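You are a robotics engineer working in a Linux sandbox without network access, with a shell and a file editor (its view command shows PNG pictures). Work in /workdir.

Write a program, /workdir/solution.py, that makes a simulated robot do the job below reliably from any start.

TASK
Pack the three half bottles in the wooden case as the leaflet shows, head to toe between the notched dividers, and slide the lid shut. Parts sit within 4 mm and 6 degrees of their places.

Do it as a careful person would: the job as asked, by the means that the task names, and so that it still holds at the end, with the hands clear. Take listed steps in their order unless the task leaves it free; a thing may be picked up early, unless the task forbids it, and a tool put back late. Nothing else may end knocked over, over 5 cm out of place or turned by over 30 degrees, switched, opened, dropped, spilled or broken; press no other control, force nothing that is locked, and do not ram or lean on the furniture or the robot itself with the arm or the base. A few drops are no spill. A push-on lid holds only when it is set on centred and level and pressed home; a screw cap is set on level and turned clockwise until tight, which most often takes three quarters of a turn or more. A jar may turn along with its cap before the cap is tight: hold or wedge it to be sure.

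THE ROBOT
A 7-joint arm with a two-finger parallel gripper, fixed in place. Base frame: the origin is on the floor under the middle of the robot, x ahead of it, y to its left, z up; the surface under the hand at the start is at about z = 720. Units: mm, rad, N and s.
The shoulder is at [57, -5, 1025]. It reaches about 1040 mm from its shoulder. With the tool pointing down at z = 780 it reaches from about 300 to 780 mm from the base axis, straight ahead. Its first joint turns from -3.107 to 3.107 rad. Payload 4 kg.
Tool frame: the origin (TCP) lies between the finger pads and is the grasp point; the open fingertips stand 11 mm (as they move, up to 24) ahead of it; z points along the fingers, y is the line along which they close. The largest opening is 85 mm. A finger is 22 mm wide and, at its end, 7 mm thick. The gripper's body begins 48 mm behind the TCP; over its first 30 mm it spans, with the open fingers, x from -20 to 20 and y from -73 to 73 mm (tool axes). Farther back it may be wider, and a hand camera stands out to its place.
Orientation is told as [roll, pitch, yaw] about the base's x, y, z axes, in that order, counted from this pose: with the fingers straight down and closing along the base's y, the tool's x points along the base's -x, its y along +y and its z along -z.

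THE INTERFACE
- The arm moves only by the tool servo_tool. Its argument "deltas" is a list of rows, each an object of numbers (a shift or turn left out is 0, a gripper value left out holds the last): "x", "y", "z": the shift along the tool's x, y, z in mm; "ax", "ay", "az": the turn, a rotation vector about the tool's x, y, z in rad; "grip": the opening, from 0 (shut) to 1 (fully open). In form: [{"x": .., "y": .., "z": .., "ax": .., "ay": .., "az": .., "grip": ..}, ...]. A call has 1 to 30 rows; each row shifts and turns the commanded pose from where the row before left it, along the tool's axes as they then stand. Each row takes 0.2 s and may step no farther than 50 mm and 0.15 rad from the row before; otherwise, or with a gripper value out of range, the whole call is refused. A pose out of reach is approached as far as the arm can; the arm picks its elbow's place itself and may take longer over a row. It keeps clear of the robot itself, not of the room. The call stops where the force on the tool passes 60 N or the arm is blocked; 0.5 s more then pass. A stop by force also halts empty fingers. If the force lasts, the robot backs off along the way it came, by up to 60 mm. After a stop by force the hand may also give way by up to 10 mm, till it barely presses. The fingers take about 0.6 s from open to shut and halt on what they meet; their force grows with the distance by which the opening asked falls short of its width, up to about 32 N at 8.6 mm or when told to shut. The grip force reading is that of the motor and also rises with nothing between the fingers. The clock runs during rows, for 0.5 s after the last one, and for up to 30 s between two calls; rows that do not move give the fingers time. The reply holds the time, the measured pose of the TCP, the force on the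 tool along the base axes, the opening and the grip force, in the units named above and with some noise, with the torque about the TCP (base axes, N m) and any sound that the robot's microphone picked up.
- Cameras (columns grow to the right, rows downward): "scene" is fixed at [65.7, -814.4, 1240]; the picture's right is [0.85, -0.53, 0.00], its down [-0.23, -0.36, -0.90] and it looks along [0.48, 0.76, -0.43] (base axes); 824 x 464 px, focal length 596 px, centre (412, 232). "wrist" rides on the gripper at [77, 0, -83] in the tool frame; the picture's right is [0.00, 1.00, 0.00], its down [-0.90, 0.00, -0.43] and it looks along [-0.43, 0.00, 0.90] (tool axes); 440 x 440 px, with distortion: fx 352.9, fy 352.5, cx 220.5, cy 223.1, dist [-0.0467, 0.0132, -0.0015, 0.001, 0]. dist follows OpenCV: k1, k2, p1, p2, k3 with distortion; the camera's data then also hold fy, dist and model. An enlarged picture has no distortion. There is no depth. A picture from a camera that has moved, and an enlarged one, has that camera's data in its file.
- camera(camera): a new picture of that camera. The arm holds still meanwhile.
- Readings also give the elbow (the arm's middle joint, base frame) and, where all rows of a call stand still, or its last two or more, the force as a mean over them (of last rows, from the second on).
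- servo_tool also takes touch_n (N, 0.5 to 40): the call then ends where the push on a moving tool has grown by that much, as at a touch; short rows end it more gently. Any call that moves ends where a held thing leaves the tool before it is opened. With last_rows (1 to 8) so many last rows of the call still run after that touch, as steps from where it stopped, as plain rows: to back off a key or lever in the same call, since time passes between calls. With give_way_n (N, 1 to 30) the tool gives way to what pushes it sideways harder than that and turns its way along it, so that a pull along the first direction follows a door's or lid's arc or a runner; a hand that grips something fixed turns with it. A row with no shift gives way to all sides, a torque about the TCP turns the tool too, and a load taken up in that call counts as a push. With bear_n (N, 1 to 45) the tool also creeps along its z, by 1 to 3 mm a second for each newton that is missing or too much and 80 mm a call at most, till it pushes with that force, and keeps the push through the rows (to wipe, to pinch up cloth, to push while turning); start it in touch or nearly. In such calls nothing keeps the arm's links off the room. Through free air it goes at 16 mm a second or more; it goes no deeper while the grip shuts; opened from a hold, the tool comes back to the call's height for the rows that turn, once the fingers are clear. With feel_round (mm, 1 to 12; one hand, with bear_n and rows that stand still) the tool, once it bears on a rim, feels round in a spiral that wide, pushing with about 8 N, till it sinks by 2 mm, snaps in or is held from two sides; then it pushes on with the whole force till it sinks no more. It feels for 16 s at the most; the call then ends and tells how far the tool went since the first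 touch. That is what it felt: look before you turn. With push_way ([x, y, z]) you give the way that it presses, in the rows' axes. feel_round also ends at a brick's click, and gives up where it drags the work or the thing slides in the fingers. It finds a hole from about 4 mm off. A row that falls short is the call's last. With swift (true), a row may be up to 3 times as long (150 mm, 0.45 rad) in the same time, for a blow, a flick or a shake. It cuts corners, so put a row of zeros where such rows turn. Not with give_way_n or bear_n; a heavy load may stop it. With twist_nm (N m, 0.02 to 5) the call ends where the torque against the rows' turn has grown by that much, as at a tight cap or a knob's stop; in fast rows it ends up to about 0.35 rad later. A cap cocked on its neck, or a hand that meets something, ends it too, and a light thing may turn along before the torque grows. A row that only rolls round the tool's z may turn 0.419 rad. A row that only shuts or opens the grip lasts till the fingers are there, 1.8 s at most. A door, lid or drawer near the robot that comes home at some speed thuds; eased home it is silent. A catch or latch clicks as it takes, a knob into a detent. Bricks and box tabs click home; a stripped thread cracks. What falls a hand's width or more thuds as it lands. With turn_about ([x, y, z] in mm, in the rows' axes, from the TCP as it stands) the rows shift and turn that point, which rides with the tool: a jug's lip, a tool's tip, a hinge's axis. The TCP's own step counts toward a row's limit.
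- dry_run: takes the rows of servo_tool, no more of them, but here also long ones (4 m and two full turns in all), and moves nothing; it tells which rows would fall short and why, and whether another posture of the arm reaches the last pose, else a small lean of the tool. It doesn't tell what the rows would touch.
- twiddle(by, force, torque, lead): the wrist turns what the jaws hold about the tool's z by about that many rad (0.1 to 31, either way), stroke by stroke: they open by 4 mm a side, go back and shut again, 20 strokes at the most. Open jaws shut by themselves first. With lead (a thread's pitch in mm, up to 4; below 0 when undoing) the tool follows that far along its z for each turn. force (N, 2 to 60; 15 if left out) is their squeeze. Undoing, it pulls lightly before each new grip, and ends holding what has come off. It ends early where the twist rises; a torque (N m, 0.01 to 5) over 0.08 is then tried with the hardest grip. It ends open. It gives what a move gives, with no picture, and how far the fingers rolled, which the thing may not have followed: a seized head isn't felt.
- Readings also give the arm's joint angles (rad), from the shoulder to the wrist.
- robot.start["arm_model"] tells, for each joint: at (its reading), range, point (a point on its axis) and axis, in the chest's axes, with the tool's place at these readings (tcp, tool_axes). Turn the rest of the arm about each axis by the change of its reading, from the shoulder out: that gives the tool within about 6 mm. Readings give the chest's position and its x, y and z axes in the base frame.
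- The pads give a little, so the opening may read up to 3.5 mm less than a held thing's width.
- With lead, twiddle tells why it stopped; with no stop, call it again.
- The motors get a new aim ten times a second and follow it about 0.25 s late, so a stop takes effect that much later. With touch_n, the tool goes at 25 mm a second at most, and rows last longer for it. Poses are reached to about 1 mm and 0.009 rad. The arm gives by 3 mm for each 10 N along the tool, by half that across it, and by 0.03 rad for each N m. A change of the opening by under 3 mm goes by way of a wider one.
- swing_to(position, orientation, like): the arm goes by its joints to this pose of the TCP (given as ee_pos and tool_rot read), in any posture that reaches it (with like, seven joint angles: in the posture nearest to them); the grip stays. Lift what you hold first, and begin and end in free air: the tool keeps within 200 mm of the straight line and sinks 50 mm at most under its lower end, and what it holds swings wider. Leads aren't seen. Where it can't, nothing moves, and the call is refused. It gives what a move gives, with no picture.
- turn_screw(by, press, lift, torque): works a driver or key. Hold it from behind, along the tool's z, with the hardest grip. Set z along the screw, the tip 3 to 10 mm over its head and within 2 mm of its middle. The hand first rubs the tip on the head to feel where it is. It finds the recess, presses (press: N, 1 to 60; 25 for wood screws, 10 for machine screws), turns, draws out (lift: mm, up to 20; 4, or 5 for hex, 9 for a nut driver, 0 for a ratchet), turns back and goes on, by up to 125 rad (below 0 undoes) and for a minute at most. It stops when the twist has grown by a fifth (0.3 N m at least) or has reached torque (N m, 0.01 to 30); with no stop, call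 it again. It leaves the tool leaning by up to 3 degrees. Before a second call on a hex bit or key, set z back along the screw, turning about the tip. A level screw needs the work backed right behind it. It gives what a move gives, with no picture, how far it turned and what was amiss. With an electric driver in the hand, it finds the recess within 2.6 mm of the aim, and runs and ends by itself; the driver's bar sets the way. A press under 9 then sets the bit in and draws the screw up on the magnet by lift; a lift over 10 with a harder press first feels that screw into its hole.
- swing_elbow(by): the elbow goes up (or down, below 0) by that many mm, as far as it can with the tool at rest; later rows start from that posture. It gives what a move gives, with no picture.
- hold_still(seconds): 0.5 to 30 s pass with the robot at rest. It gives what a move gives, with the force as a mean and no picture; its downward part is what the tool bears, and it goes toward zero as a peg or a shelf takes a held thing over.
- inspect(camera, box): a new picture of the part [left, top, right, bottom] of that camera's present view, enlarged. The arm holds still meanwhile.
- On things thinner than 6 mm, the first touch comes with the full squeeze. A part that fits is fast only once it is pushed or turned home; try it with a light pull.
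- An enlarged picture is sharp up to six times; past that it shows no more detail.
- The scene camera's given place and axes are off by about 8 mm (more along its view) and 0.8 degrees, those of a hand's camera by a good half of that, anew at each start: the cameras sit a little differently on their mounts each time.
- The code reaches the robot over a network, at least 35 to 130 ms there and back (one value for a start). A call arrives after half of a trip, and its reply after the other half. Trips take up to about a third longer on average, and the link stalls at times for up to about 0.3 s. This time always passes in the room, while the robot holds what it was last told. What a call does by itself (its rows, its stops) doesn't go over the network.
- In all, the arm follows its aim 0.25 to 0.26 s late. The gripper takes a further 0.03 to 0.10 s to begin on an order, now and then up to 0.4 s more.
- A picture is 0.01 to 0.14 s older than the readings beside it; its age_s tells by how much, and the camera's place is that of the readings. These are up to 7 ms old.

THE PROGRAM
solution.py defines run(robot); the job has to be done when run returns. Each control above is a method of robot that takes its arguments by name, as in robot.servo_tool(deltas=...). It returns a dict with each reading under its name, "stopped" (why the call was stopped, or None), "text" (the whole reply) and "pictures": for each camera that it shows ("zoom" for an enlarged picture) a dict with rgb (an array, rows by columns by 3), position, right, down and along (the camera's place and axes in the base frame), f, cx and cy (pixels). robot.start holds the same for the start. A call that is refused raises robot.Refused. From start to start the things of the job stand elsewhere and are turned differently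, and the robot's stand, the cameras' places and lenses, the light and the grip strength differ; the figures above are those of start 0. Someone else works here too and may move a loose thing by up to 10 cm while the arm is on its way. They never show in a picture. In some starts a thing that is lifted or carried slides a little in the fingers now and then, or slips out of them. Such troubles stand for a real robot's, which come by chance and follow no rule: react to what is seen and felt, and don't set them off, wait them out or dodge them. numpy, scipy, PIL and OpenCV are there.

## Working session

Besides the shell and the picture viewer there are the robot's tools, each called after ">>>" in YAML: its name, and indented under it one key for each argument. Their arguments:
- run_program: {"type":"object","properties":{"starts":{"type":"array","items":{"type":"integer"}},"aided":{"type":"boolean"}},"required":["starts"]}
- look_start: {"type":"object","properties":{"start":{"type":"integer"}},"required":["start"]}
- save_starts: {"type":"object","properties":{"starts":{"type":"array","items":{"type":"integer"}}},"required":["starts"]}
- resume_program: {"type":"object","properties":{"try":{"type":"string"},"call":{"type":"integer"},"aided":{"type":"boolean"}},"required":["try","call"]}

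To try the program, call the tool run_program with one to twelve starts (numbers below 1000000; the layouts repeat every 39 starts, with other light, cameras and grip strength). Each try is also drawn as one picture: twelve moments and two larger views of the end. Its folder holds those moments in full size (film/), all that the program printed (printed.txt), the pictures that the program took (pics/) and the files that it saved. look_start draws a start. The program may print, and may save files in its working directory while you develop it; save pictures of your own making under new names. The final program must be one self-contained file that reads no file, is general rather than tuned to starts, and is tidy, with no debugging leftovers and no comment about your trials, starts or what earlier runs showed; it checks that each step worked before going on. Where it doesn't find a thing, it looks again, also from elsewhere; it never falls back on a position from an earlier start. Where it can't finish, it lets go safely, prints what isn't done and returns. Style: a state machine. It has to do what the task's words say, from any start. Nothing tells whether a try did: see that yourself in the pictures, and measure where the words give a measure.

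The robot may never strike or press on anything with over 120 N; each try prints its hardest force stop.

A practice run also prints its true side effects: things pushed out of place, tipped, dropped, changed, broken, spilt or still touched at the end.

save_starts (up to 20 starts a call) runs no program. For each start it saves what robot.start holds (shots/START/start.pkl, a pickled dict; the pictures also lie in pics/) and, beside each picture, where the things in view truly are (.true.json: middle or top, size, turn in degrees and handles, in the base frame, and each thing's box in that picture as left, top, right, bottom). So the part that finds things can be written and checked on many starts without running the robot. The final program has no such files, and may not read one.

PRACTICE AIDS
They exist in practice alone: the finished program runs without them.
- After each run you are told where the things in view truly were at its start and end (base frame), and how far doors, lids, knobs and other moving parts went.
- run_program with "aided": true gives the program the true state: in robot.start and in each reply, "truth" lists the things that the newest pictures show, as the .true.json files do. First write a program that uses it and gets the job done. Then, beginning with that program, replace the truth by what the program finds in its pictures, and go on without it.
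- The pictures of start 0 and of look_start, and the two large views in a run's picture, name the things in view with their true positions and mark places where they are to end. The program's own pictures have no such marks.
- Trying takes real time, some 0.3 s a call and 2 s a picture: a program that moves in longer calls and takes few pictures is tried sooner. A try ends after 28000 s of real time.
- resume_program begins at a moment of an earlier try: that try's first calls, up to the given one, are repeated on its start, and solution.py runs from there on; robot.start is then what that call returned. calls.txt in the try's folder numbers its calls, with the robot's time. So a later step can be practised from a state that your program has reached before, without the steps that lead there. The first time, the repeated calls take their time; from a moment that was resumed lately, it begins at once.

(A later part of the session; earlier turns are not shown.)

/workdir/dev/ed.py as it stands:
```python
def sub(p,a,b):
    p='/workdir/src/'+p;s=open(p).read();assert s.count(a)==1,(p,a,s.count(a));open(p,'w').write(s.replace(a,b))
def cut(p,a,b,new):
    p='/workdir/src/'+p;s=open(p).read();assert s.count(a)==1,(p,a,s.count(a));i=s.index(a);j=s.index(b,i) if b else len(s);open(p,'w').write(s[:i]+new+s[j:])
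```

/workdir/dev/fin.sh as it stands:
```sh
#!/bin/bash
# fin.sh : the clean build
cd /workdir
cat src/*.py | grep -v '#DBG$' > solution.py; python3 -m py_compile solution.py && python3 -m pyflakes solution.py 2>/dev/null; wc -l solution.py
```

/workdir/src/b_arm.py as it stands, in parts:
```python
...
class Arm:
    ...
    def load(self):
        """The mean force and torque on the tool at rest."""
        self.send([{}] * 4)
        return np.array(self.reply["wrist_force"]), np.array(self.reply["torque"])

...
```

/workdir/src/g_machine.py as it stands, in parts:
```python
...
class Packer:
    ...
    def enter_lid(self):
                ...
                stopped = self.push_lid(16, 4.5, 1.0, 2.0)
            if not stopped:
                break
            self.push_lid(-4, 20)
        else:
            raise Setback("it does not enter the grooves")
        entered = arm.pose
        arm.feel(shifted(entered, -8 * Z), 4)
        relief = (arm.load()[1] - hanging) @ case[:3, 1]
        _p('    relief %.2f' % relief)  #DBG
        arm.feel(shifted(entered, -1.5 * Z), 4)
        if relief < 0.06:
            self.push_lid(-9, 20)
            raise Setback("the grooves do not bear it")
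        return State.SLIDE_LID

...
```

```bash
cd /workdir; cp -r src src_029; python3 - <<'E'
exec(open('dev/ed.py').read())
sub('g_machine.py','relief = (arm.load()[1] - hanging) @ case[:3, 1]','relief = (arm.reply["torque"] - hanging) @ case[:3, 1]')
sub('g_machine.py','if relief < 0.06:','if relief < 0.1:')
E
diff -r src src_029; dev/fin.sh; cat src/f_plan.py | grep -v '#DBG$'
```

```text
diff -r src/g_machine.py src_029/g_machine.py
449c449
<         relief = (arm.reply["torque"] - hanging) @ case[:3, 1]
---
>         relief = (arm.load()[1] - hanging) @ case[:3, 1]
452c452
<         if relief < 0.1:
---
>         if relief < 0.06:
2017 solution.py


# ---------------------------------------------------------------- planning

class State(enum.Enum):
    SURVEY = enum.auto()
    CHOOSE = enum.auto()
    FIND = enum.auto()
    SEARCH = enum.auto()
    PLAN = enum.auto()
    PICK = enum.auto()
    CARRY = enum.auto()
    SLOT_DIVIDER = enum.auto()
    NUDGE_BOTTLE = enum.auto()
    SEAT_BOTTLE = enum.auto()
    ENTER_LID = enum.auto()
    SLIDE_LID = enum.auto()
    SET_ASIDE = enum.auto()
    CHECK = enum.auto()
    PRESS_HOME = enum.auto()
    RECOVER = enum.auto()
    PUT_BACK = enum.auto()
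    FINISH = enum.auto()
    DONE = enum.auto()


class Way:
    """How to move a part: a grasp, the tool's poses where it grips and where it lets go, and the state that ends it."""

    def __init__(self, cost, grasp, start, put, state, run_up=110 * Z):
        self.cost, self.grasp, self.put, self.state, self.run_up = cost + grasp.cost, grasp, put, state, run_up
        self.pick, self.grip = start @ grasp.approach, start @ grasp.tool

    @property
    def goal(self):
        return self.put @ inverse(self.grasp.tool)


class Planner:
    """Finds ways for one part that the arm can go and on which the hand touches nothing."""

    def __init__(self, kinematics, scene, part, tight=False):
        self.kinematics, self.scene, self.part = kinematics, scene, part
        self.least_room, self.least_margin = (0.3, -0.04) if tight else (1.5, 0.0)
        self.obstacles = scene.others(part) + scene.stands()
        self.known = {}

    def effort(self, tool, run_up=110 * Z, lifts=True):
        """A cost that grows as the arm nears its limits at a pose or on the way to it."""
        key = (tool.tobytes(), run_up.tobytes(), lifts)
            least = min(self.kinematics.margin(place, lifts * self.part.weight) for place in (tool, shifted(tool, run_up)))
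            self.known[key] = 2 * max(0, 0.3 - least) if least > self.least_margin else math.inf

    def room(self, tool, opening):
        """How far the hand keeps from the table and from the other things as it comes to a pose or rises from it."""
        key = (tool.tobytes(), opening)
            stops = [backed(tool, back) for back in (0, 6, 14, 25, 45)]
            stops += [shifted(stop, up * Z) for stop in (stops[0], stops[-1]) for up in (20, 45)]
            hand = np.vstack([carried(stop, hand_points(opening)) for stop in stops])
            wrist = np.vstack([carried(stop, WRIST_AXIS) for stop in stops])
            self.known[key] = min(self.clearance(hand), self.clearance(wrist) - WRIST_RADIUS)

    def clearance(self, points):
        points = points[points[:, 2] < max(TABLE_Z + 180, points[:, 2].min() + 1)]
        return min(points[:, 2].min() - TABLE_Z + 1,
                   *(shape.distance(carried(inverse(place), points)) for shape, place in self.obstacles))

    def cheapest(self, ways, lifts=True):
        """The best of the ways, or None; the arm's effort, little room and earlier misses add to their costs."""
        ways, best = list(ways), None
        for way in ways:
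            way.cost += self.effort(way.pick, lifts=lifts) + self.effort(way.put, way.run_up, lifts)
            way.cost += 1.5 * sum(np.abs((way.pick - miss)[:3] / (0.15, 0.15, 0.15, 8)).max() < 1 for miss in self.part.misses)
        for way in sorted(ways, key=lambda way: way.cost):
            if way.cost >= (best.cost if best else math.inf):
                break
            room = self.room(way.pick, way.grasp.opening)
            if room > self.least_room:
                room = min(room, self.room(way.put, way.grasp.release), self.room(way.grip, way.grasp.width) + 1)
            way.cost += 0.2 * max(0, 4 - room)
            if room > self.least_room and (best is None or way.cost < best.cost):
                best = way
        return best

    # ------------------------------------------------------------ dividers

    def into_slots(self):
        """Near the floor the hand is too wide for the end wall, so a lower divider slides the last bit by itself."""
        start, seat = self.part.pose, self.scene.seat(self.part)
        return self.cheapest(Way(height / 5, grasp, start, seat @ pose(height * Z, spin * Z) @ grasp.tool, State.SLOT_DIVIDER)
                             for grasp in self.part.slotting_grasps() for spin in (0, math.pi) for height in range(0, 16, 2))

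    def onto_end_wall(self, start, grasps):
        """Stand it on the case's closed end, where it can be gripped anew."""
        stand = self.scene.case @ pose((WALL / 2 + 1 - CASE_HALF_X, 0, CASE_RIM + DIVIDER_HALF_HEIGHT))
        return self.cheapest(Way(0, grasp, start, stand @ turned(Z, spin) @ grasp.tool, State.SET_ASIDE)
                             for grasp in grasps for spin in (-math.pi / 2, math.pi / 2))

    def across_corner(self):
        """Lay a lying divider across a corner of the case, where a finger can get under it; both its edges must be borne.

        The wall at the mouth is lower than the others, so there it slopes.
        """
        part, ways = self.part, []
        lying, spans = turned(X, math.copysign(math.pi / 2, part.pose[2, 1])), part.spans(part.pose)
        for side, inset, spin in itertools.product((-1, 1), (38, 50, 68), (0, math.pi)):
            middle = (WALL / 2 + inset - CASE_HALF_X, side * (CASE_HALF_Y - WALL / 2 - inset), CASE_RIM + DIVIDER_HALF_THICK)
            corner, posture = pose(middle, side * math.pi / 4 * Z), turned(Z, spin) @ lying
            if any(self.scene.case_shape.distance(carried(corner @ posture, part.face(height))) > 4.1 for height in (-13, 13)):
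                continue
            for end, dip in ((0, 0.0), (math.pi, CASE_RIM - GROOVE_LOW)):
                goal = self.scene.case @ turned(Z, end) @ corner @ pose(-0.3 * dip * Z, -0.35 * dip / inset * Y) @ posture
                onward = self.onto_end_wall(goal, part.pinches(goal))
                if onward:
                    ways += [Way(onward.cost + dip / 20, grasp, part.pose, goal @ grasp.tool, State.SET_ASIDE) for grasp in spans]
        return self.cheapest(ways)

    def onto_lid(self):
        """Lay it flat on the lid; one that stands on the wrong edge is leaned over there so that it tips."""
        part, ways = self.part, []
        side = math.copysign(math.pi / 2, part.pose[2, 1])
        spans, pinches = part.spans(part.pose), part.pinches(part.pose, math.pi)
        for (grasps, tipped), eighths in itertools.product(((spans, side), (pinches, math.pi - 0.5), (pinches, math.pi + 0.5)),
                                                           (-3, -2, -1, 1, 2, 3)):
            posture = turned(Z, eighths * math.pi / 4) @ turned(X, tipped)
            goal = self.scene.lid.pose @ shifted(posture, (-8, 0, LID_THICK - part.lowest(posture)))
            ways += [Way(0, grasp, part.pose, goal @ grasp.tool, State.SET_ASIDE) for grasp in grasps]
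        return self.cheapest(ways)

    # ------------------------------------------------------------ bottles

    def into_notches(self, start, roll, errors):
        """Next to a wall the hand leans toward the middle of the case. The label ends off the top by one of the errors."""
        bottle, seat, ways = self.part, self.scene.seat(self.part), []
        for style, extra in itertools.product(bottle.styles(), (0, -0.06, 0.06, -0.12, 0.12)):
            lean = bottle.WALL_LEAN * bottle.side + extra
            put = seat @ bottle.grasp(style, lean).tool
            if self.effort(put) < math.inf:
                ways += [Way(3 * abs(extra) + abs(error) / max(errors), bottle.grasp(style, roll + lean - error), start, put,
                             State.SEAT_BOTTLE) for error in errors if abs(wrapped(roll + lean - error)) < 1.05]
        return self.cheapest(ways)

    def label_up(self):
        return self.into_notches(self.part.pose, self.part.roll, (0, -0.04, 0.04))

    def label_anyhow(self, start):
        return self.into_notches(start, self.part.roll, np.arange(-15, 16) * 0.2)

    def label_error(self, way):
        """The roll that the bottle lacks to end with its label on top when it goes a way to its seat."""
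        return -wrapped(self.part.roll + turn_of(inverse(self.scene.seat(self.part)) @ way.goal)[0])

    def rolled(self, goal, error, least, cost, state):
        """Ways to a goal on which the bottle rolls by as much of an error as the hand has room for."""
        bottle = self.part
        turns = {np.clip(error, -most, most) for most in (1.2, 1.0, 0.8, 0.6, 0.45, 0.3, 0.2, least)}
        for style, lean in itertools.product(bottle.styles(), np.arange(-20, 21) * 0.05):
            grasp = bottle.grasp(style, lean)
            if self.effort(bottle.pose @ grasp.tool, lifts=False) < math.inf:
                yield from (Way(cost + 3 * abs(error - turn), grasp, bottle.pose, goal @ turned(X, turn) @ grasp.tool, state)
                            for turn in turns if abs(lean + turn) < 1.05)

    def in_place(self, error):
        """Roll it where it lies, in a cradle or in its notches."""
        return self.cheapest(self.rolled(self.part.pose, error, 0.1, 0, State.NUDGE_BOTTLE), lifts=False)

    def into_cradle(self, cradles):
        """Lay it in one of the cradles from which it can go on to its seat."""
        ways = []
        for cradle in cradles:
            onward = self.label_anyhow(cradle)
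            if onward:
                ways += self.rolled(cradle, self.label_error(onward), 0, onward.cost, State.SET_ASIDE)
        return self.cheapest(ways)

    def dragged_clear(self):
        """Swing it or draw it along by the neck, to where its body can be gripped."""
        bottle, heel, ways = self.part, pose(-BOTTLE_HALF_LENGTH * X), []
        drags = [heel @ turned(Z, angle) @ inverse(heel) for angle in (-0.5, -0.3, 0.3, 0.5)]
        drags += [pose(shift * X) for shift in range(-200, 201, 25) if abs(shift) > 60]
        for goal in (bottle.pose @ drag for drag in drags):
            stops = [between(bottle.pose, goal, share) for share in (0.25, 0.5, 0.75, 1)]
            free = self.clearance(np.vstack([carried(stop, bottle.core) for stop in stops])) > BOTTLE_RADIUS - 3
            onward = free and self.label_anyhow(goal)
            ways += [Way(onward.cost + apart(bottle.pose, goal)[0] / 100, grasp, bottle.pose, goal @ grasp.tool, State.NUDGE_BOTTLE)
                     for grasp in (bottle.neck_grasps() if onward else ())
                     if all(self.room(stop @ grasp.tool, grasp.width) > self.least_room for stop in stops)]
        return self.cheapest(ways, lifts=False)

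    # ------------------------------------------------------------ the lid

    def into_grooves(self):
        seat = self.scene.seat(self.part)
        return self.cheapest(Way(0, grasp, self.part.pose, seat @ grasp.tool, State.ENTER_LID, 275 * seat[:3, 0] + 40 * Z)
                             for grasp in self.part.grasps())
```

```bash
cd /workdir; cat src/c_vision.py | grep -v '#DBG$'
```

```text
# ---------------------------------------------------------------- pictures

class Shot:
    """A picture of the wrist camera, with the camera's place as the robot tells it."""

    def __init__(self, picture):
        self.rgb = picture["rgb"].astype(np.float32)
        self.told = pose(picture["position"])
        axes = np.c_[picture["right"], picture["down"], picture["along"]]
        self.told[:3, :3] = Rotation.from_matrix(axes).as_matrix()
        self.tool = self.told @ inverse(CAMERA_ON_TOOL)
        self.focal = np.array([picture["f"], picture.get("fy", picture["f"])])
        self.centre = np.array([picture["cx"], picture["cy"]]) - 0.5
        self.dist = picture.get("dist", np.zeros(5))
        self.layers = {}

    def project(self, local):
        """The pixels of points given in the camera's frame."""
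        depth = np.maximum(local[..., 2], 1.0)
        x, y = np.clip(local[..., 0] / depth, -2, 2), np.clip(local[..., 1] / depth, -2, 2)
        k1, k2, p1, p2, k3 = self.dist
        r2 = x * x + y * y
        gain = 1 + r2 * (k1 + r2 * (k2 + r2 * k3))
        u = x * gain + 2 * p1 * x * y + p2 * (r2 + 2 * x * x)
        v = y * gain + p1 * (r2 + 2 * y * y) + 2 * p2 * x * y
        return np.stack([u, v], -1) * self.focal + self.centre

    def inside(self, pixels, margin=3):
        height, width = self.rgb.shape[:2]
        u, v = pixels[..., 0], pixels[..., 1]
        return (u > margin) & (v > margin) & (u < width - 1 - margin) & (v < height - 1 - margin)

    def clear_of_hand(self, pixels):
        """Which pixels are well inside the picture and show nothing of the hand while it is nearly shut."""
        across, down = ((pixels - self.centre) / self.focal).T
        return self.inside(pixels, 6) & (down < np.where(np.abs(across) < 0.23, 0.07, 0.31))

    def layer(self, name):
        """The picture as one value for each pixel that is high on a kind of surface, or as colour."""
        if name not in self.layers:
            root = 16 * np.sqrt(cv2.GaussianBlur(self.rgb, (0, 0), 0.6) + 4)
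            red, green, blue = root[..., 0], root[..., 1], root[..., 2]
            if name == "pale":
                image = (0.6 * red + 0.7 * green - 0.3 * blue)[..., None]
            elif name == "dark":
                image = np.dstack([1.8 * red - 0.9 * green - 0.7 * blue, 0.4 * (red + green + blue)])
            else:
                image = np.dstack([(red + green + blue) / 3, red - green, 0.5 * (red + green) - blue])
            self.layers[name] = image
        return self.layers[name]

    def detail(self, size):
        """The picture's marks of about a size (pixels), without its light and shade."""
        grey = np.log(self.rgb[..., 1] + 10)
        return (cv2.GaussianBlur(grey, (0, 0), size) - cv2.GaussianBlur(grey, (0, 0), 2.5 * size))[..., None]


def sample(image, pixels):
    """An image's channels at pixels of any shape."""
    where = [pixels[..., 1], pixels[..., 0]]
    return np.stack([ndimage.map_coordinates(image[..., k], where, order=1, mode="nearest")
                     for k in range(image.shape[2])], -1)


def behind_boxes(eye, points, boxes):
    """Which points the boxes (pairs of corners) hide from the eye."""
    hidden = np.zeros(points.shape[:-1], bool)
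    ray = points - eye
    ray = np.where(np.abs(ray) < 1e-6, 1e-6, ray)
    end = 1 - 1.0 / np.linalg.norm(ray, axis=-1)
    for low, high in boxes:
        first, second = (np.asarray(low) - eye) / ray, (np.asarray(high) - eye) / ray
        enter, leave = np.minimum(first, second).max(-1), np.maximum(first, second).min(-1)
        hidden |= (enter < leave) & (enter < end) & (leave > 0)
    return hidden


def finger_boxes(opening):
    """Boxes in the tool's frame that enclose the fingers and their links."""
    half, tip = opening / 2, tip_reach(opening)
    boxes = []
    for low, high in (((-13, half - 2, tip - 40), (13, half + 14, tip + 2)),
                      ((-21, half - 3, -90), (21, half + 35, tip - 36))):
        boxes += [(low, high), ((low[0], -high[1], low[2]), (high[0], -low[1], high[2]))]
    return boxes


# ---------------------------------------------------------------- what the parts look like

def edge(start, end, inward, spacing=5.0):
    """Points along a straight edge: rows of place, direction and the way onto its lit face."""
    start, end = np.array(start, float), np.array(end, float)
    count = max(1, round(norm(end - start) / spacing))
    places = start + np.outer((np.arange(count) + 0.5) / count, end - start)
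    direction = (end - start) / norm(end - start)
    return np.c_[places, np.tile(direction, (count, 1)), np.tile(inward, (count, 1))]


def shrunk(low, high, by=0.3):
    return np.array(low, float) + by, np.array(high, float) - by


class Solid:
    """Boxes (pairs of corners) that the hand has to keep out of."""

    def __init__(self, solids):
        self.solids = solids

    def distances(self, points):
        """How far each of the points keeps from them."""
        return np.min([np.linalg.norm(points - np.clip(points, low, high), axis=1) for low, high in self.solids], axis=0)

    def distance(self, points):
        return self.distances(points).min()


class Shape(Solid):
    """A part's sharp edges, and the boxes by which it hides things."""

    layer = "pale"
    symmetry = 1
    posture = np.eye(4)
    plane = lowest = 0.0

    def __init__(self, edges, boxes, solids=None):
        super().__init__(solids or boxes)
        self.points, self.boxes = np.vstack(edges), boxes

    def edges(self, eye):
        return self.points[~behind_boxes(eye, self.points[:, :3], self.boxes)]

    def outline(self):
        """The edges by which the part is searched for: those that lie in one level plane in its posture."""
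        return self.points[np.abs(self.points[:, 2] - self.plane) < 1.0]


class CaseShape(Shape):
    plane = CASE_RIM

    def __init__(self):
        a, b, top, low = CASE_HALF_X, CASE_HALF_Y, CASE_RIM, GROOVE_LOW
        inner_a, inner_b = a - WALL, b - WALL
        edges = [edge((-a, -b, top), (-a, b, top), X),
                 edge((-inner_a, 3 - inner_b, top), (-inner_a, inner_b - 3, top), -X),
                 edge((a, 3 - inner_b, low), (a, inner_b - 3, low), -X),
                 edge((inner_a, 3 - inner_b, low), (inner_a, inner_b - 3, low), X)]
        boxes = [shrunk((-a, -b, 0), (-inner_a, b, top)), shrunk((inner_a, -b, 0), (a, b, low))]
        solids = [*boxes, ((-a, -b, 0), (a, b, CASE_FLOOR)), ((-a, -b, 0), (a, -inner_b, top)),
                  ((-a, inner_b, 0), (a, b, top))]
        for s in (-1, 1):
            edges.append(edge((2 - a, s * b, top), (a - 2, s * b, top), -s * Y))
            edges.append(edge((a, s * (SLOT_BACK + 1), top), (a, s * (b - 1), top), -X, 2.0))
            for start, end in ((3 - inner_a, -SLOT_X - 8), (8 - SLOT_X, SLOT_X - 8), (SLOT_X + 8, inner_a)):
                edges.append(edge((start, s * inner_b, top), (end, s * inner_b, top), s * Y))
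            for slot in (-SLOT_X, SLOT_X):
                edges.append(edge((slot - 3, s * SLOT_BACK, top), (slot + 3, s * SLOT_BACK, top), s * Y, 2.0))
            boxes.append(shrunk((-a, min(s * b, s * SLOT_BACK), 0), (a, max(s * b, s * SLOT_BACK), top)))
        super().__init__(edges, boxes, solids)


def arc(centre, radius, first, second, angles, inward):
    """Points on a circle in the plane of two directions, as rows like those of an edge."""
    cos, sin = np.cos(angles)[:, None], np.sin(angles)[:, None]
    return np.c_[centre + radius * (cos * first + sin * second), cos * second - sin * first,
                 np.tile(inward, (len(angles), 1))]


class DividerShape(Shape):
    """A standing divider: dark ones have two wide notches, pale ones have one."""

    symmetry = 2
    plane = lowest = DIVIDER_HALF_HEIGHT

    def __init__(self, layer, notches_up):
        self.layer, self.notches_up = layer, notches_up
        outer, middle = (BODY_NOTCH, NECK_NOTCH) if layer == "dark" else (NECK_NOTCH, BODY_NOTCH)
        self.notches = [(-NOTCH_PITCH, outer), (0.0, middle), (NOTCH_PITCH, outer)]
        self.land = (middle + NOTCH_PITCH - outer) / 2
        end, half, top = DIVIDER_HALF_LENGTH - 0.3, DIVIDER_HALF_THICK, DIVIDER_HALF_HEIGHT
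        stops = [-end, *(x + s * r for x, r in self.notches for s in (-1, 1) if notches_up), end]
        edges = []
        for start, stop in zip(stops[::2], stops[1::2]):
            edges += [edge((start + 2, s * half, top), (stop - 2, s * half, top), -s * Y, 4.0) for s in (-1, 1)]
            edges += [edge((x, -2.5, top), (x, 2.5, top), s * X, 1.0) for x, s in ((start, 1), (stop, -1))]
        if notches_up:
            edges += [arc(np.array([x, s * half, top]), r, -Z, X, np.linspace(-0.9, 0.9, round(r / 2.5)), -s * Y)
                      for x, r in self.notches for s in (-1, 1)]
        super().__init__(edges, [shrunk((-end, -half, -top), (end, half, -11.5 if notches_up else top))],
                         [((-end, -half, -top), (end, half, top))])


class FallenDividerShape(Shape):
    """A divider in any pose: the outlines of both its faces. It is searched for tipped over by an angle."""

    layer = "colour"

    def __init__(self, standing, tipped):
        self.posture = turned(X, tipped)
        self.plane = DIVIDER_HALF_THICK * math.sin(tipped)
        self.lowest = self.plane + DIVIDER_HALF_HEIGHT * abs(math.cos(tipped))
        end, half, top = DIVIDER_HALF_LENGTH - 0.5, DIVIDER_HALF_THICK, DIVIDER_HALF_HEIGHT
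        up = Z if standing.notches_up else -Z
        stops = [-end, *(x + s * r for x, r in standing.notches for s in (-1, 1)), end]
        edges = []
        for face in (half * Y, -half * Y):
            edges.append(edge(face - top * up - (end - 4) * X, face - top * up + (end - 4) * X, up, 8.0))
            edges += [edge(face + s * end * X - 15 * up, face + s * end * X + 15 * up, -s * X) for s in (-1, 1)]
            edges += [edge(face + top * up + (start + 2) * X, face + top * up + (stop - 2) * X, -up)
                      for start, stop in zip(stops[::2], stops[1::2])]
            for x, radius in standing.notches:
                centre = face + top * up + x * X
                edges.append(arc(centre, radius, -up, X, np.linspace(-1.35, 1.35, round(radius / 2)), up))
                edges[-1][:, 6:] = (edges[-1][:, :3] - centre) / radius
        super().__init__(edges, standing.boxes, standing.solids)

    def edges(self, eye):
        toward = eye - self.points[:, :3]
        toward /= np.linalg.norm(toward, axis=1, keepdims=True)
        on_face = toward[:, 1] * np.sign(self.points[:, 1]) > 0.2
        on_rim = (toward * self.points[:, 6:]).sum(1) < -0.35
        return self.points[on_face | on_rim]

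    def outline(self):
        rows = self.points[self.points[:, 1] > 0]
        return (rows.reshape(-1, 3) @ self.posture[:3, :3].T).reshape(-1, 9)


class LidShape(Shape):
    plane = LID_THICK

    def __init__(self):
        a, b, top = LID_HALF_X, LID_HALF_Y, LID_THICK
        inner, half = a - BATTEN_WIDTH, BATTEN_HALF_LENGTH
        edges = [edge((-a, 6 - b, top), (-a, b - 6, top), X),
                 edge((a, 2 - half, BATTEN_TOP), (a, half - 2, BATTEN_TOP), -X),
                 edge((inner, 2 - half, BATTEN_TOP), (inner, half - 2, BATTEN_TOP), X)]
        for s in (-1, 1):
            edges.append(edge((10 - a, s * b, top), (inner - 5, s * b, top), -s * Y))
            edges.append(edge((inner + 2, s * half, BATTEN_TOP), (a - 2, s * half, BATTEN_TOP), -s * Y, 3.0))
        super().__init__(edges, [shrunk((-a, -b, 0), (a, b, top)), shrunk((inner, -half, 0), (a, half, BATTEN_TOP))])

    def outline(self):
        rows = self.points[self.points[:, 6] <= 0]
        return np.vstack([rows, self.points[self.points[:, 0] == -LID_HALF_X]])


class BottleShape(Shape):
    """A lying bottle: its silhouette, and the rims of its label and its capsule."""

    layer = "colour"
    PROFILE = np.array([(-113, 30), (26, 30), (33, 28.8), (40, 26.2), (46, 22.5), (52, 18), (57, 15.3),
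                        (64, 14.3), (117, 14.6)])
    LABEL, CAPSULE = (-70.8, 9.0), (65.0, 119.5)
    lowest = BOTTLE_RADIUS

    def __init__(self):
        super().__init__([self.outline()], [((-120, -25, -25), (35, 25, 25)), ((35, -13, -13), (120, 13, 13))],
                         [((-120, -30, -30), (35, 30, 30)), ((35, -15, -15), (120, 15, 15))])

    def distance(self, points):
        points = points[np.argsort(np.hypot(points[:, 1], points[:, 2]) + np.maximum(np.abs(points[:, 0]) - 120, 0))[:200]]
        x, radial = points[:, :1], np.hypot(points[:, 1:2], points[:, 2:])
        stations = np.linspace(-BOTTLE_HALF_LENGTH, BOTTLE_HALF_LENGTH, 81)
        return np.hypot(x - stations, np.maximum(radial - np.interp(stations, *self.PROFILE.T), 0)).min()

    def edges(self, eye):
        distance = math.hypot(eye[1], eye[2])
        toward = np.array([0, eye[1], eye[2]]) / distance
        across = np.cross(X, toward)
        x = np.r_[np.arange(-112, 28, 5.0), np.arange(30, 64, 5.0), np.arange(68, 117, 2.5)]
        radius = np.interp(x, *self.PROFILE.T)
        slope = (np.interp(x + 2, *self.PROFILE.T) - np.interp(x - 2, *self.PROFILE.T)) / 4
        cos = np.clip((radius + slope * (eye[0] - x)) / distance, -0.9, 0.9)[:, None]
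        rows = []
        for s in (-1, 1):
            outward = cos * toward + s * np.sqrt(1 - cos ** 2) * across
            rows.append(np.c_[x[:, None] * X + radius[:, None] * outward, X + slope[:, None] * outward, -outward])
        for x, radius, count in [*((x, BOTTLE_RADIUS, 16) for x in self.LABEL), (self.CAPSULE[0], 14.4, 10)]:
            rows.append(arc(x * X, radius, toward, across, np.linspace(-0.9, 0.9, count), X))
        tip_side = toward if eye[0] < BOTTLE_HALF_LENGTH else -toward
        rows.append(arc(self.CAPSULE[1] * X, 13.7, tip_side, across, np.linspace(-0.8, 0.8, 8), X))
        return np.vstack(rows)

    def outline(self):
        return self.edges(np.array([0, 0, 1e4]))


# ---------------------------------------------------------------- finding and fitting

LEVEL = (0, 1, 5)
UPRIGHT = (0, 1, 2, 5)
FREE = (0, 1, 2, 3, 4, 5)


class Fit:
    """A part's pose, how many of its edge points are in view, and the share of them that bears the pose out.

    The weakest share counts only the edges that hold the pose in its least supported direction.
    """

    def __init__(self, place, seen, share=0.0, weakest=0.0):
        self.pose, self.seen, self.share, self.weakest = place, seen, share, weakest

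    @property
    def merit(self):
        return math.sqrt(self.seen) * (0.7 * self.share + 0.3 * self.weakest - 0.5)


class Vision:
    """Finds the parts in wrist pictures, and learns how the camera really sits on the hand."""

    def __init__(self):
        self.mount = np.eye(4)
        self.wood = np.ones(3)  # the case's colour, against which others are told apart in any light

    def camera(self, shot):
        return shot.told @ self.mount

    def pixels(self, shot, points):
        return shot.project(carried(inverse(self.camera(shot)), points))

    def in_view(self, shot, points, others=()):
        """Which points are in the picture and hidden neither by the fingers nor by other parts."""
        eye = self.camera(shot)[:3, 3]
        clear = shot.inside(self.pixels(shot, points))
        for boxes, place in [(finger_boxes(shot.opening), shot.tool), *others]:
            back = inverse(place)
            clear &= ~behind_boxes(carried(back, eye), carried(back, points), boxes)
        return clear

    def match_edges(self, shot, shape, place, reach, others=()):
        """For each edge point in view: the nearest fitting edge in the picture, within reach (mm)."""
        eye = carried(inverse(place), self.camera(shot)[:3, 3])
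        rows = shape.edges(eye)
        rows = rows[self.in_view(shot, carried(place, rows[:, :3]), others)]
        if not len(rows):
            return rows[:, :3], np.zeros((0, 2)), np.zeros((0, 2)), np.zeros(0), np.zeros(0)
        at, ahead, within = (self.pixels(shot, carried(place, rows[:, :3] + offset))
                             for offset in (0, 0.5 * rows[:, 3:6], 0.5 * rows[:, 6:9]))
        along = (ahead - at) / np.maximum(np.linalg.norm(ahead - at, axis=1, keepdims=True), 1e-9)
        normal = along[:, ::-1] * (1, -1)
        normal *= np.where(((within - at) * normal).sum(1) < 0, -1, 1)[:, None]
        scale = shot.focal[0] / np.linalg.norm(rows[:, :3] - eye, axis=1)
        radius = np.maximum(reach * scale, 2.0)
        steps = np.arange(-math.ceil(radius.max()) - 2, math.ceil(radius.max()) + 2.1, 0.5)
        grid = (at[:, None, None] + steps[None, :, None, None] * normal[:, None, None]
                + np.array([-1.2, 0, 1.2])[None, None, :, None] * along[:, None, None])
        profile = sample(shot.layer(shape.layer), grid).mean(2)
        slope = 2 * ndimage.gaussian_filter1d(profile, 1.4, axis=1, order=1, mode="nearest")
        rise = np.linalg.norm(slope if shape.layer == "colour" else np.maximum(slope, 0), axis=2)
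        peak = (rise >= np.roll(rise, 1, 1)) & (rise > np.roll(rise, -1, 1)) & (np.abs(steps) <= radius[:, None])
        merit = np.where(peak, np.minimum(rise, 12) * np.exp(-(steps / radius[:, None]) ** 2), 0)
        best = np.clip(merit.argmax(1), 1, len(steps) - 2)
        each = np.arange(len(rows))
        before, strength, after = (rise[each, best + k] for k in (-1, 0, 1))
        offset = steps[best] + 0.25 * (before - after) / np.minimum(before - 2 * strength + after, -1e-6)
        found = (merit.max(1) > 0) & (strength > 1.5)
        weight = np.where(found, np.clip(strength / 6, 0, 1), 0)
        return rows[:, :3], at + np.where(found, offset, 0)[:, None] * normal, normal, weight, scale

    def fit(self, shots, shape, place, freedom=LEVEL, reaches=(6, 3, 1.5, 1), others=(), calibrate=False):
        """Move a part's pose, and if asked the camera's mount, until its edges lie on the pictures'.

        The freedom names shifts along and turns about level axes that head the way the part does.
        """
        freedom = list(freedom)
        size = np.array([1, 1, 1, 0.005, 0.005, 0.005])
        misses = weights = np.zeros(0)
        for reach in reaches:
            matches = [self.match_edges(shot, shape, place, reach, others) for shot in shots]
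            weights = np.concatenate([match[3] for match in matches])
            if np.count_nonzero(weights) < 12:
                return Fit(place, len(weights))
            scales = np.concatenate([match[4] for match in matches])

            def changed(step):
                move = np.zeros(6)
                move[freedom] = step[:len(freedom)]
                move *= size
                remount = step[len(freedom):-1] * size if calibrate else np.zeros(6)
                level = pose(place[:3, 3], yaw_of(place) * Z)
                return (level @ pose(move[:3], move[3:]) @ inverse(level) @ place,
                        self.mount @ pose(remount[:3], remount[3:]))

            def miss(step):
                moved, mount = changed(step)
                return step[-1] + np.concatenate([
                    ((shot.project(carried(inverse(shot.told @ mount) @ moved, points)) - found) * normal).sum(1)
                    for shot, (points, found, normal, _, _) in zip(shots, matches)])

            step = np.zeros(len(freedom) + 6 * calibrate + 1)
            start = miss(step)
            slopes = np.stack([(miss(1e-3 * unit) - start) / 1e-3 for unit in np.eye(len(step))], 1)
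            damping = np.diag(np.r_[np.full(len(step) - 1, 0.01), 20.0])
            for tolerance in np.geomspace(1.0, 0.25, 8):
                misses = start + slopes @ step
                trust = weights / (1 + (misses / np.maximum(tolerance * reach * scales, 0.4)) ** 2) ** 2
                step = -np.linalg.solve(slopes.T @ (trust[:, None] * slopes) + damping, slopes.T @ (trust * start))
            misses = miss(step)
            place, self.mount = changed(step)
        good = (weights > 0) & (np.abs(misses) < np.maximum(0.7 * scales, 0.9))
        holds = slopes[:, [k for k, axis in enumerate(freedom) if axis < 2]] ** 2
        return Fit(place, len(good), good.mean(), min(good @ holds / (holds.sum(0) + 1), default=1.0))

    def edge_field(self, shots, layer, points):
        """Over level grids of points: how strongly, and which way, edges run there in all the pictures."""
        field, cover = np.zeros(points.shape[:-1], np.complex64), np.zeros(points.shape[:-1], np.float32)
        for shot, (level, grid) in itertools.product(shots, enumerate(points)):
            flat = sample(shot.layer(layer), self.pixels(shot, grid))
            slope = (ndimage.gaussian_filter(flat, (0.8, 0.8, 0), order=(0, 1, 0))
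                     + 1j * ndimage.gaussian_filter(flat, (0.8, 0.8, 0), order=(1, 0, 0)))
            slope, noise = ((slope ** 2).sum(2), 12) if layer == "colour" else (slope[..., 0], 4)
            weight = ndimage.binary_erosion(self.in_view(shot, grid), iterations=2)
            field[level] += weight * slope / (np.abs(slope) + noise)
            cover[level] += weight
        return ndimage.gaussian_filter(field / np.maximum(cover, 1 if len(points) == 1 else 2), (0, 0.6, 0.6))

    def search(self, shots, shape, height, count, around=None, spread=math.pi):
        """Poses at which the pictures look most like the shape, best first.

        They are level and at the height; or they lie around a given pose, from that height up, tilted and
        turned against that pose by no more than a spread.
        """
        yaws = np.arange(0, 2 * math.pi / shape.symmetry, 0.048 if around is None else 0.06)
        if around is None:
            eyes = np.array([self.camera(shot)[:2, 3] for shot in shots])
            low, high, cell, levels, tilts = eyes.min(0) - 420, eyes.max(0) + 420, (2.5, 2.5, 8), 1, [0.0]
        else:
            low, high, cell, levels = around[:2, 3] - 250, around[:2, 3] + 250, (3.2, 3.2, 8), 20
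            yaws = yaws[np.abs(wrapped(2 * (yaws - yaw_of(around)))) <= 2 * spread]
            tilts = [tilt for tilt in np.arange(-5, 6) * 0.14 if abs(tilt) <= spread]
        size = [levels, *(fft.next_fast_len(int(n)) for n in (high - low)[::-1] / cell[0])]
        points = np.stack(np.indices(size)[::-1], -1) * cell + np.r_[low, height + shape.plane]
        spectrum = fft.fftn(self.edge_field(shots, shape.layer, points))
        outline = shape.outline()
        places = outline[:, :3] - shape.plane * Z
        normals = 1j * (outline[:, 3] + 1j * outline[:, 4])
        normals *= np.sign(normals.real * outline[:, 6] + normals.imag * outline[:, 7]) / np.abs(normals)
        peaks = []
        for yaw, tilt in itertools.product(yaws, tilts):
            turn = turned(Z, yaw) @ turned(Y, tilt)
            template = np.zeros(size, np.complex64)
            cells = np.round(carried(turn, places) / cell).astype(int)[:, ::-1] % size
            np.add.at(template, tuple(cells.T), (normals * np.exp(1j * yaw)) ** (2 if shape.layer == "colour" else 1))
            score = fft.ifftn(spectrum * np.conj(fft.fftn(template))).real / len(places)
            lowest = int(110 * abs(math.sin(tilt)) / cell[2])
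            best = np.ascontiguousarray(score[lowest:].max(0))
            tops = (best >= cv2.dilate(best, np.ones((9, 9), np.uint8))) & (best > max(0.1, 0.5 * best.max()))
            for row, column in np.argwhere(tops):
                middle = points[lowest + score[lowest:, row, column].argmax(), row, column] - shape.plane * turn[:3, 2]
                peaks.append((best[row, column], middle, yaw, turn))
        chosen = []
        for _, middle, yaw, turn in sorted(peaks, key=lambda peak: -peak[0]):
            if all(norm((middle - other[:3, 3]) * (1, 1, 0.5)) > 12
                   or abs(wrapped(shape.symmetry * (yaw - yaw_of(other)))) > 0.4 for other in chosen):
                chosen.append(shifted(turn, middle))
                if len(chosen) == count:
                    break
        return [place @ shape.posture for place in chosen]

    def colour(self, shots, place, points):
        """The median colour at points of a part, divided by the wood's; None where too few of them are in view."""
        points = carried(place, points)
        colours = np.vstack([sample(shot.rgb, self.pixels(shot, points[self.in_view(shot, points)])) for shot in shots])
        return (np.median(colours, axis=0) + 1) / self.wood if len(colours) >= 8 else None
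```

```bash
cd /workdir; grep -n "DBG\|_p(\|_st(\|open(" solution.py | head; md5sum solution.py; cp solution.py /tmp/sol_030.py; cp -r src src_030
```

```text
771e1f7f4dbfd24245f204d2dbb14112  solution.py
```

>>> run_program:
  starts: [312,313,314,315,316,317,318,319,320,321,322,323]
  aided: false

```text
start 312: the program ran to its end; ended at 933 s after 420 calls; force stops 0; side effects: none; picture: runs/030_start312/film.png
truly, at the start (base frame, mm): wooden case middle [565.0, 5.0, 769.0], turned 178.0 degrees; wide notched divider middle [410.0, 300.0, 745.0], turned -90.0 degrees; wide notched divider middle [450.0, 300.0, 745.0], turned -90.0 degrees; narrow notched divider middle [410.0, -300.0, 745.0], turned -90.0 degrees; narrow notched divider middle [450.0, -300.0, 745.0], turned -90.0 degrees; red wine half bottle middle [684.0, 300.0, 763.0], turned 180.0 degrees; white wine half bottle middle [610.0, 300.0, 763.0], turned 0.0 degrees; rose wine half bottle middle [536.0, 300.0, 763.0], turned 180.0 degrees; sliding lid middle [617.0, -314.0, 757.0], turned -90.0 degrees
truly, at the end (base frame, mm): wooden case middle [564.0, 5.0, 769.0], turned 178.0 degrees; sliding lid middle [558.0, 4.0, 814.0], turned 178.0 degrees
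The case is packed and shut.

start 313: the program ran to its end; ended at 879 s after 415 calls; force stops 0; side effects: none; picture: runs/030_start313/film.png
truly, at the start (base frame, mm): wooden case middle [589.0, 56.0, 769.0], turned -93.0 degrees; wide notched divider middle [410.0, 350.0, 745.0], turned -90.0 degrees; wide notched divider middle [450.0, 350.0, 745.0], turned -90.0 degrees; narrow notched divider middle [410.0, -250.0, 745.0], turned -90.0 degrees; narrow notched divider middle [450.0, -250.0, 745.0], turned -90.0 degrees; red wine half bottle middle [684.0, 350.0, 763.0], turned 180.0 degrees; white wine half bottle middle [610.0, 350.0, 763.0], turned 0.0 degrees; rose wine half bottle middle [536.0, 350.0, 763.0], turned 180.0 degrees; sliding lid middle [617.0, -264.0, 757.0], turned -90.0 degrees
truly, at the end (base frame, mm): wooden case middle [590.0, 58.0, 769.0], turned -93.0 degrees; sliding lid middle [589.0, 52.0, 814.0], turned -93.0 degrees; leaflet middle [869.0, 136.0, 853.0], turned -94.0 degrees
slot_divider, upper pale divider: it does not go down the slots
The case is packed and shut.

start 314: the program ran to its end; ended at 890 s after 411 calls; force stops 0; side effects: none; picture: runs/030_start314/film.png
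truly, at the start (base frame, mm): wooden case middle [685.0, 51.0, 769.0], turned -95.0 degrees; wide notched divider middle [510.0, 350.0, 745.0], turned -90.0 degrees; wide notched divider middle [550.0, 350.0, 745.0], turned -90.0 degrees; narrow notched divider middle [510.0, -250.0, 745.0], turned -90.0 degrees; narrow notched divider middle [550.0, -250.0, 745.0], turned -90.0 degrees; red wine half bottle middle [784.0, 350.0, 763.0], turned 180.0 degrees; white wine half bottle middle [710.0, 350.0, 763.0], turned 0.0 degrees; rose wine half bottle middle [636.0, 350.0, 763.0], turned 180.0 degrees; sliding lid middle [717.0, -264.0, 757.0], turned -90.0 degrees
truly, at the end (base frame, mm): wooden case middle [685.0, 51.0, 769.0], turned -95.0 degrees; sliding lid middle [685.0, 45.0, 814.0], turned -95.0 degrees; leaflet middle [983.0, 147.0, 853.0], turned -92.0 degrees
The case is packed and shut.

start 315: the program ran to its end; ended at 1035 s after 516 calls; force stops 0; side effects: none; picture: runs/030_start315/film.png
truly, at the start (base frame, mm): wooden case middle [555.0, -2.0, 769.0], turned -96.0 degrees; wide notched divider middle [460.0, 300.0, 745.0], turned -90.0 degrees; wide notched divider middle [500.0, 300.0, 745.0], turned -90.0 degrees; narrow notched divider middle [460.0, -300.0, 745.0], turned -90.0 degrees; narrow notched divider middle [500.0, -300.0, 745.0], turned -90.0 degrees; red wine half bottle middle [734.0, 300.0, 763.0], turned 180.0 degrees; white wine half bottle middle [660.0, 300.0, 763.0], turned 0.0 degrees; rose wine half bottle middle [586.0, 300.0, 763.0], turned 180.0 degrees; sliding lid middle [667.0, -314.0, 757.0], turned -90.0 degrees
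truly, at the end (base frame, mm): wooden case middle [556.0, -2.0, 769.0], turned -95.0 degrees; sliding lid middle [555.0, -8.0, 814.0], turned -95.0 degrees
slot_divider, upper dark divider: it does not go down the slots
slot_divider, upper pale divider: it does not go down the slots
The case is packed and shut.

start 316: the program ran to its end; ended at 828 s after 383 calls; force stops 0; side effects: none; picture: runs/030_start316/film.png
truly, at the start (base frame, mm): wooden case middle [612.0, 96.0, 769.0], turned -87.0 degrees; wide notched divider middle [460.0, 400.0, 745.0], turned -90.0 degrees; wide notched divider middle [500.0, 400.0, 745.0], turned -90.0 degrees; narrow notched divider middle [460.0, -200.0, 745.0], turned -90.0 degrees; narrow notched divider middle [500.0, -200.0, 745.0], turned -90.0 degrees; red wine half bottle middle [734.0, 400.0, 763.0], turned 180.0 degrees; white wine half bottle middle [660.0, 400.0, 763.0], turned 0.0 degrees; rose wine half bottle middle [586.0, 400.0, 763.0], turned 180.0 degrees; sliding lid middle [667.0, -214.0, 757.0], turned -90.0 degrees
truly, at the end (base frame, mm): wooden case middle [612.0, 96.0, 769.0], turned -87.0 degrees; sliding lid middle [613.0, 90.0, 814.0], turned -86.0 degrees; leaflet middle [924.0, 185.0, 853.0], turned -91.0 degrees
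The case is packed and shut.

start 317: the program ran to its end; ended at 977 s after 458 calls; force stops 0; side effects: none; picture: runs/030_start317/film.png
truly, at the start (base frame, mm): wooden case middle [613.0, 8.0, 769.0], turned -94.0 degrees; wide notched divider middle [510.0, 300.0, 745.0], turned -90.0 degrees; wide notched divider middle [550.0, 300.0, 745.0], turned -90.0 degrees; narrow notched divider middle [510.0, -300.0, 745.0], turned -90.0 degrees; narrow notched divider middle [550.0, -300.0, 745.0], turned -90.0 degrees; red wine half bottle middle [784.0, 300.0, 763.0], turned 180.0 degrees; white wine half bottle middle [710.0, 300.0, 763.0], turned 0.0 degrees; rose wine half bottle middle [636.0, 300.0, 763.0], turned 180.0 degrees; sliding lid middle [717.0, -314.0, 757.0], turned -90.0 degrees
truly, at the end (base frame, mm): wooden case middle [613.0, 8.0, 769.0], turned -94.0 degrees; sliding lid middle [614.0, 3.0, 814.0], turned -94.0 degrees
slot_divider, upper pale divider: it hangs askew
The case is packed and shut.

start 318: the program ran to its end; ended at 913 s after 448 calls; force stops 0; side effects: none; picture: runs/030_start318/film.png
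truly, at the start (base frame, mm): wooden case middle [559.0, 54.0, 769.0], turned -94.0 degrees; wide notched divider middle [460.0, 350.0, 745.0], turned -90.0 degrees; wide notched divider middle [500.0, 350.0, 745.0], turned -90.0 degrees; narrow notched divider middle [460.0, -250.0, 745.0], turned -90.0 degrees; narrow notched divider middle [500.0, -250.0, 745.0], turned -90.0 degrees; red wine half bottle middle [734.0, 350.0, 763.0], turned 180.0 degrees; white wine half bottle middle [660.0, 350.0, 763.0], turned 0.0 degrees; rose wine half bottle middle [586.0, 350.0, 763.0], turned 180.0 degrees; sliding lid middle [667.0, -264.0, 757.0], turned -90.0 degrees
truly, at the end (base frame, mm): wooden case middle [560.0, 56.0, 769.0], turned -94.0 degrees; sliding lid middle [560.0, 50.0, 814.0], turned -94.0 degrees
slot_divider, upper pale divider: it hangs askew
The case is packed and shut.

start 319: the program ran to its end; ended at 794 s after 366 calls; force stops 0; side effects: none; picture: runs/030_start319/film.png
truly, at the start (base frame, mm): wooden case middle [551.0, 5.0, 769.0], turned -91.0 degrees; wide notched divider middle [410.0, 300.0, 745.0], turned -90.0 degrees; wide notched divider middle [450.0, 300.0, 745.0], turned -90.0 degrees; narrow notched divider middle [410.0, -300.0, 745.0], turned -90.0 degrees; narrow notched divider middle [450.0, -300.0, 745.0], turned -90.0 degrees; red wine half bottle middle [684.0, 300.0, 763.0], turned 180.0 degrees; white wine half bottle middle [610.0, 300.0, 763.0], turned 0.0 degrees; rose wine half bottle middle [536.0, 300.0, 763.0], turned 180.0 degrees; sliding lid middle [617.0, -314.0, 757.0], turned -90.0 degrees
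truly, at the end (base frame, mm): wooden case middle [551.0, 4.0, 769.0], turned -91.0 degrees; sliding lid middle [550.0, -1.0, 814.0], turned -91.0 degrees
The case is packed and shut.

start 320: the program ran to its end; ended at 1305 s after 587 calls; force stops 0; side effects: none; picture: runs/030_start320/film.png
truly, at the start (base frame, mm): wooden case middle [687.0, -6.0, 769.0], turned -93.0 degrees; wide notched divider middle [510.0, 300.0, 745.0], turned -90.0 degrees; wide notched divider middle [550.0, 300.0, 745.0], turned -90.0 degrees; narrow notched divider middle [510.0, -300.0, 745.0], turned -90.0 degrees; narrow notched divider middle [550.0, -300.0, 745.0], turned -90.0 degrees; red wine half bottle middle [784.0, 300.0, 763.0], turned 180.0 degrees; white wine half bottle middle [710.0, 300.0, 763.0], turned 0.0 degrees; rose wine half bottle middle [636.0, 300.0, 763.0], turned 180.0 degrees; sliding lid middle [717.0, -314.0, 757.0], turned -90.0 degrees
truly, at the end (base frame, mm): wooden case middle [688.0, -6.0, 769.0], turned -93.0 degrees; sliding lid middle [687.0, -11.0, 814.0], turned -93.0 degrees; leaflet middle [955.0, 99.0, 853.0], turned -93.0 degrees
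carry, lower pale divider: it left the fingers
carry, lower pale divider: it left the fingers
The case is packed and shut.

start 321: the program ran to its end; ended at 1321 s after 538 calls; force stops 0; side effects: none; picture: runs/030_start321/film.png
truly, at the start (base frame, mm): wooden case middle [541.0, -7.0, 769.0], turned -96.0 degrees; wide notched divider middle [410.0, 300.0, 745.0], turned -90.0 degrees; wide notched divider middle [450.0, 300.0, 745.0], turned -90.0 degrees; narrow notched divider middle [410.0, -300.0, 745.0], turned -90.0 degrees; narrow notched divider middle [450.0, -300.0, 745.0], turned -90.0 degrees; red wine half bottle middle [684.0, 300.0, 763.0], turned 180.0 degrees; white wine half bottle middle [610.0, 300.0, 763.0], turned 0.0 degrees; rose wine half bottle middle [536.0, 300.0, 763.0], turned 180.0 degrees; sliding lid middle [617.0, -314.0, 757.0], turned -90.0 degrees
truly, at the end (base frame, mm): wooden case middle [541.0, -7.0, 769.0], turned -96.0 degrees; wide notched divider middle [550.0, 72.0, 745.0], turned 174.0 degrees; wide notched divider middle [550.0, 72.0, 783.0], turned 174.0 degrees; narrow notched divider middle [486.0, -317.0, 739.0], turned -90.0 degrees; red wine half bottle middle [468.0, -1.0, 763.0], turned 174.0 degrees; white wine half bottle middle [542.0, -8.0, 763.0], turned -6.0 degrees; rose wine half bottle middle [615.0, -14.0, 763.0], turned 174.0 degrees; sliding lid middle [617.0, -314.0, 757.0], turned -90.0 degrees
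slot_divider, upper dark divider: it does not go down the slots
slot_divider, upper dark divider: it does not go down the slots
carry, upper pale divider: it left the fingers
plan, upper pale divider: there is no room to grip it
plan, upper pale divider: there is no room to grip it
plan, upper pale divider: there is no room to grip it
plan, upper pale divider: there is no room to grip it
plan, upper pale divider: there is no room to grip it
plan, upper pale divider: there is no room to grip it
plan, upper pale divider: there is no room to grip it
plan, upper pale divider: there is no room to grip it
plan, upper pale divider: there is no room to grip it
plan, upper pale divider: there is no room to grip it
Not packed: upper pale divider, lid.

start 322: the program ran to its end; ended at 1102 s after 539 calls; force stops 0; side effects: none; picture: runs/030_start322/film.png
truly, at the start (base frame, mm): wooden case middle [622.0, 152.0, 769.0], turned -96.0 degrees; wide notched divider middle [460.0, 450.0, 745.0], turned -90.0 degrees; wide notched divider middle [500.0, 450.0, 745.0], turned -90.0 degrees; narrow notched divider middle [460.0, -150.0, 745.0], turned -90.0 degrees; narrow notched divider middle [500.0, -150.0, 745.0], turned -90.0 degrees; red wine half bottle middle [734.0, 450.0, 763.0], turned 180.0 degrees; white wine half bottle middle [660.0, 450.0, 763.0], turned 0.0 degrees; rose wine half bottle middle [586.0, 450.0, 763.0], turned 180.0 degrees; sliding lid middle [667.0, -164.0, 757.0], turned -90.0 degrees
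truly, at the end (base frame, mm): wooden case middle [622.0, 154.0, 769.0], turned -96.0 degrees; sliding lid middle [621.0, 148.0, 814.0], turned -96.0 degrees; leaflet middle [916.0, 201.0, 853.0], turned -87.0 degrees
slot_divider, lower dark divider: it does not go down the slots
slot_divider, upper pale divider: it does not go down the slots
The case is packed and shut.

start 323: the program ran to its end; ended at 781 s after 365 calls; force stops 0; side effects: none; picture: runs/030_start323/film.png
truly, at the start (base frame, mm): wooden case middle [609.0, 2.0, 769.0], turned -96.0 degrees; wide notched divider middle [460.0, 300.0, 745.0], turned -90.0 degrees; wide notched divider middle [500.0, 300.0, 745.0], turned -90.0 degrees; narrow notched divider middle [460.0, -300.0, 745.0], turned -90.0 degrees; narrow notched divider middle [500.0, -300.0, 745.0], turned -90.0 degrees; red wine half bottle middle [734.0, 300.0, 763.0], turned 180.0 degrees; white wine half bottle middle [660.0, 300.0, 763.0], turned 0.0 degrees; rose wine half bottle middle [586.0, 300.0, 763.0], turned 180.0 degrees; sliding lid middle [667.0, -314.0, 757.0], turned -90.0 degrees
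truly, at the end (base frame, mm): wooden case middle [609.0, 2.0, 769.0], turned -96.0 degrees; sliding lid middle [609.0, -4.0, 814.0], turned -96.0 degrees; leaflet middle [906.0, 89.0, 853.0], turned -86.0 degrees
The case is packed and shut.
```

```bash
cd /workdir; ls runs/030_start321/pics | tail -5; ls runs/030_start321/pics | wc -l; ls runs/030_start321/film; cat dev/pp.py; cat dev/off.py; grep -n "left\|leaves" runs/030_start321/calls.txt | head; sed -n '400,440p' runs/030_start321/calls.txt | cut -c1-160
```

```text
588_wrist.png
590_wrist.json
590_wrist.png
592_wrist.json
592_wrist.png
266
00_0s.png
01_61s.png
02_101s.png
03_157s.png
04_221s.png
05_311s.png
06_429s.png
07_591s.png
08_810s.png
09_971s.png
10_1149s.png
11_1321s.png
import sys,cv2,numpy as np
sc=float(sys.argv[1]); ims=[]
for a in sys.argv[2:]:
    if '_' in a: run=a; continue
    im=cv2.imread('/workdir/runs/%s/pics/%03d_wrist.png'%(run,int(a)))
    im=cv2.resize(im,None,fx=sc,fy=sc,interpolation=cv2.INTER_CUBIC); cv2.putText(im,run[9:]+':'+a,(4,16),0,0.6,(0,255,0),2); ims.append(im)
n=min(len(ims),max(1,int(1800/440/sc)))
while len(ims)%n: ims.append(ims[0]*0)
cv2.imwrite('/tmp/a.png',np.vstack([np.hstack(ims[i:i+n]) for i in range(0,len(ims),n)]))
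exec(open('/workdir/dev/lib.py').read())
import json,os
from PIL import Image
def pics_of(run):
    out={}
    for f in sorted(glob.glob('/workdir/runs/%s/pics/*_wrist.png'%run)):
        d=json.load(open(f[:-3]+'json')); d['rgb']=np.array(Image.open(f).convert('RGB')); s=Shot(d); s.opening=85.0
        out[int(os.path.basename(f).split('_')[0])]=s
    return dict(sorted(out.items()))
def surveyed(run,S):
    cache='/tmp/sv_%s.pkl'%run; sc=Scene(); L=list(S.values())
    if os.path.exists(cache):
        sc.vision.mount,sc.vision.wood,sc.case,sc.lid.pose=pickle.load(open(cache,'rb')); return sc
    f=sc.spot_case(L[1:4]); assert sc.calibrate(L[1:9],f.pose)
    sc.lid.pose=sc.spot_level(L[1:4],sc.lid).pose
    pickle.dump((sc.vision.mount,sc.vision.wood,sc.case,sc.lid.pose),open(cache,'wb')); return sc
def aim(s,z):
    c=s.told; d=c[:3,:3]@np.array([0,-0.13,1]); return c[:3,3]+d*(z-c[2,3])/d[2]
400 850.0 s servo_tool
401 851.2 s servo_tool
402 853.3 s servo_tool
403 855.4 s servo_tool
404 858.9 s servo_tool
405 860.5 s servo_tool
406 864.5 s servo_tool
407 864.6 s camera
408 866.9 s servo_tool
409 867.0 s camera
410 869.4 s servo_tool
411 873.1 s swing_to
412 877.5 s servo_tool
413 877.7 s camera
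414 882.8 s servo_tool
415 882.9 s camera
416 885.5 s servo_tool
417 885.6 s camera
418 890.1 s servo_tool
419 890.2 s camera
420 921.2 s servo_tool
421 925.7 s servo_tool
422 925.8 s camera
423 928.1 s servo_tool
424 928.2 s camera
425 932.8 s servo_tool
426 933.0 s camera
427 938.0 s servo_tool
428 938.2 s camera
429 940.7 s servo_tool
430 940.8 s camera
431 945.3 s servo_tool
432 945.4 s camera
433 966.4 s servo_tool
434 970.9 s servo_tool
435 971.0 s camera
436 973.3 s servo_tool
437 973.4 s camera
438 978.0 s servo_tool
439 978.1 s camera
440 983.2 s servo_tool
```

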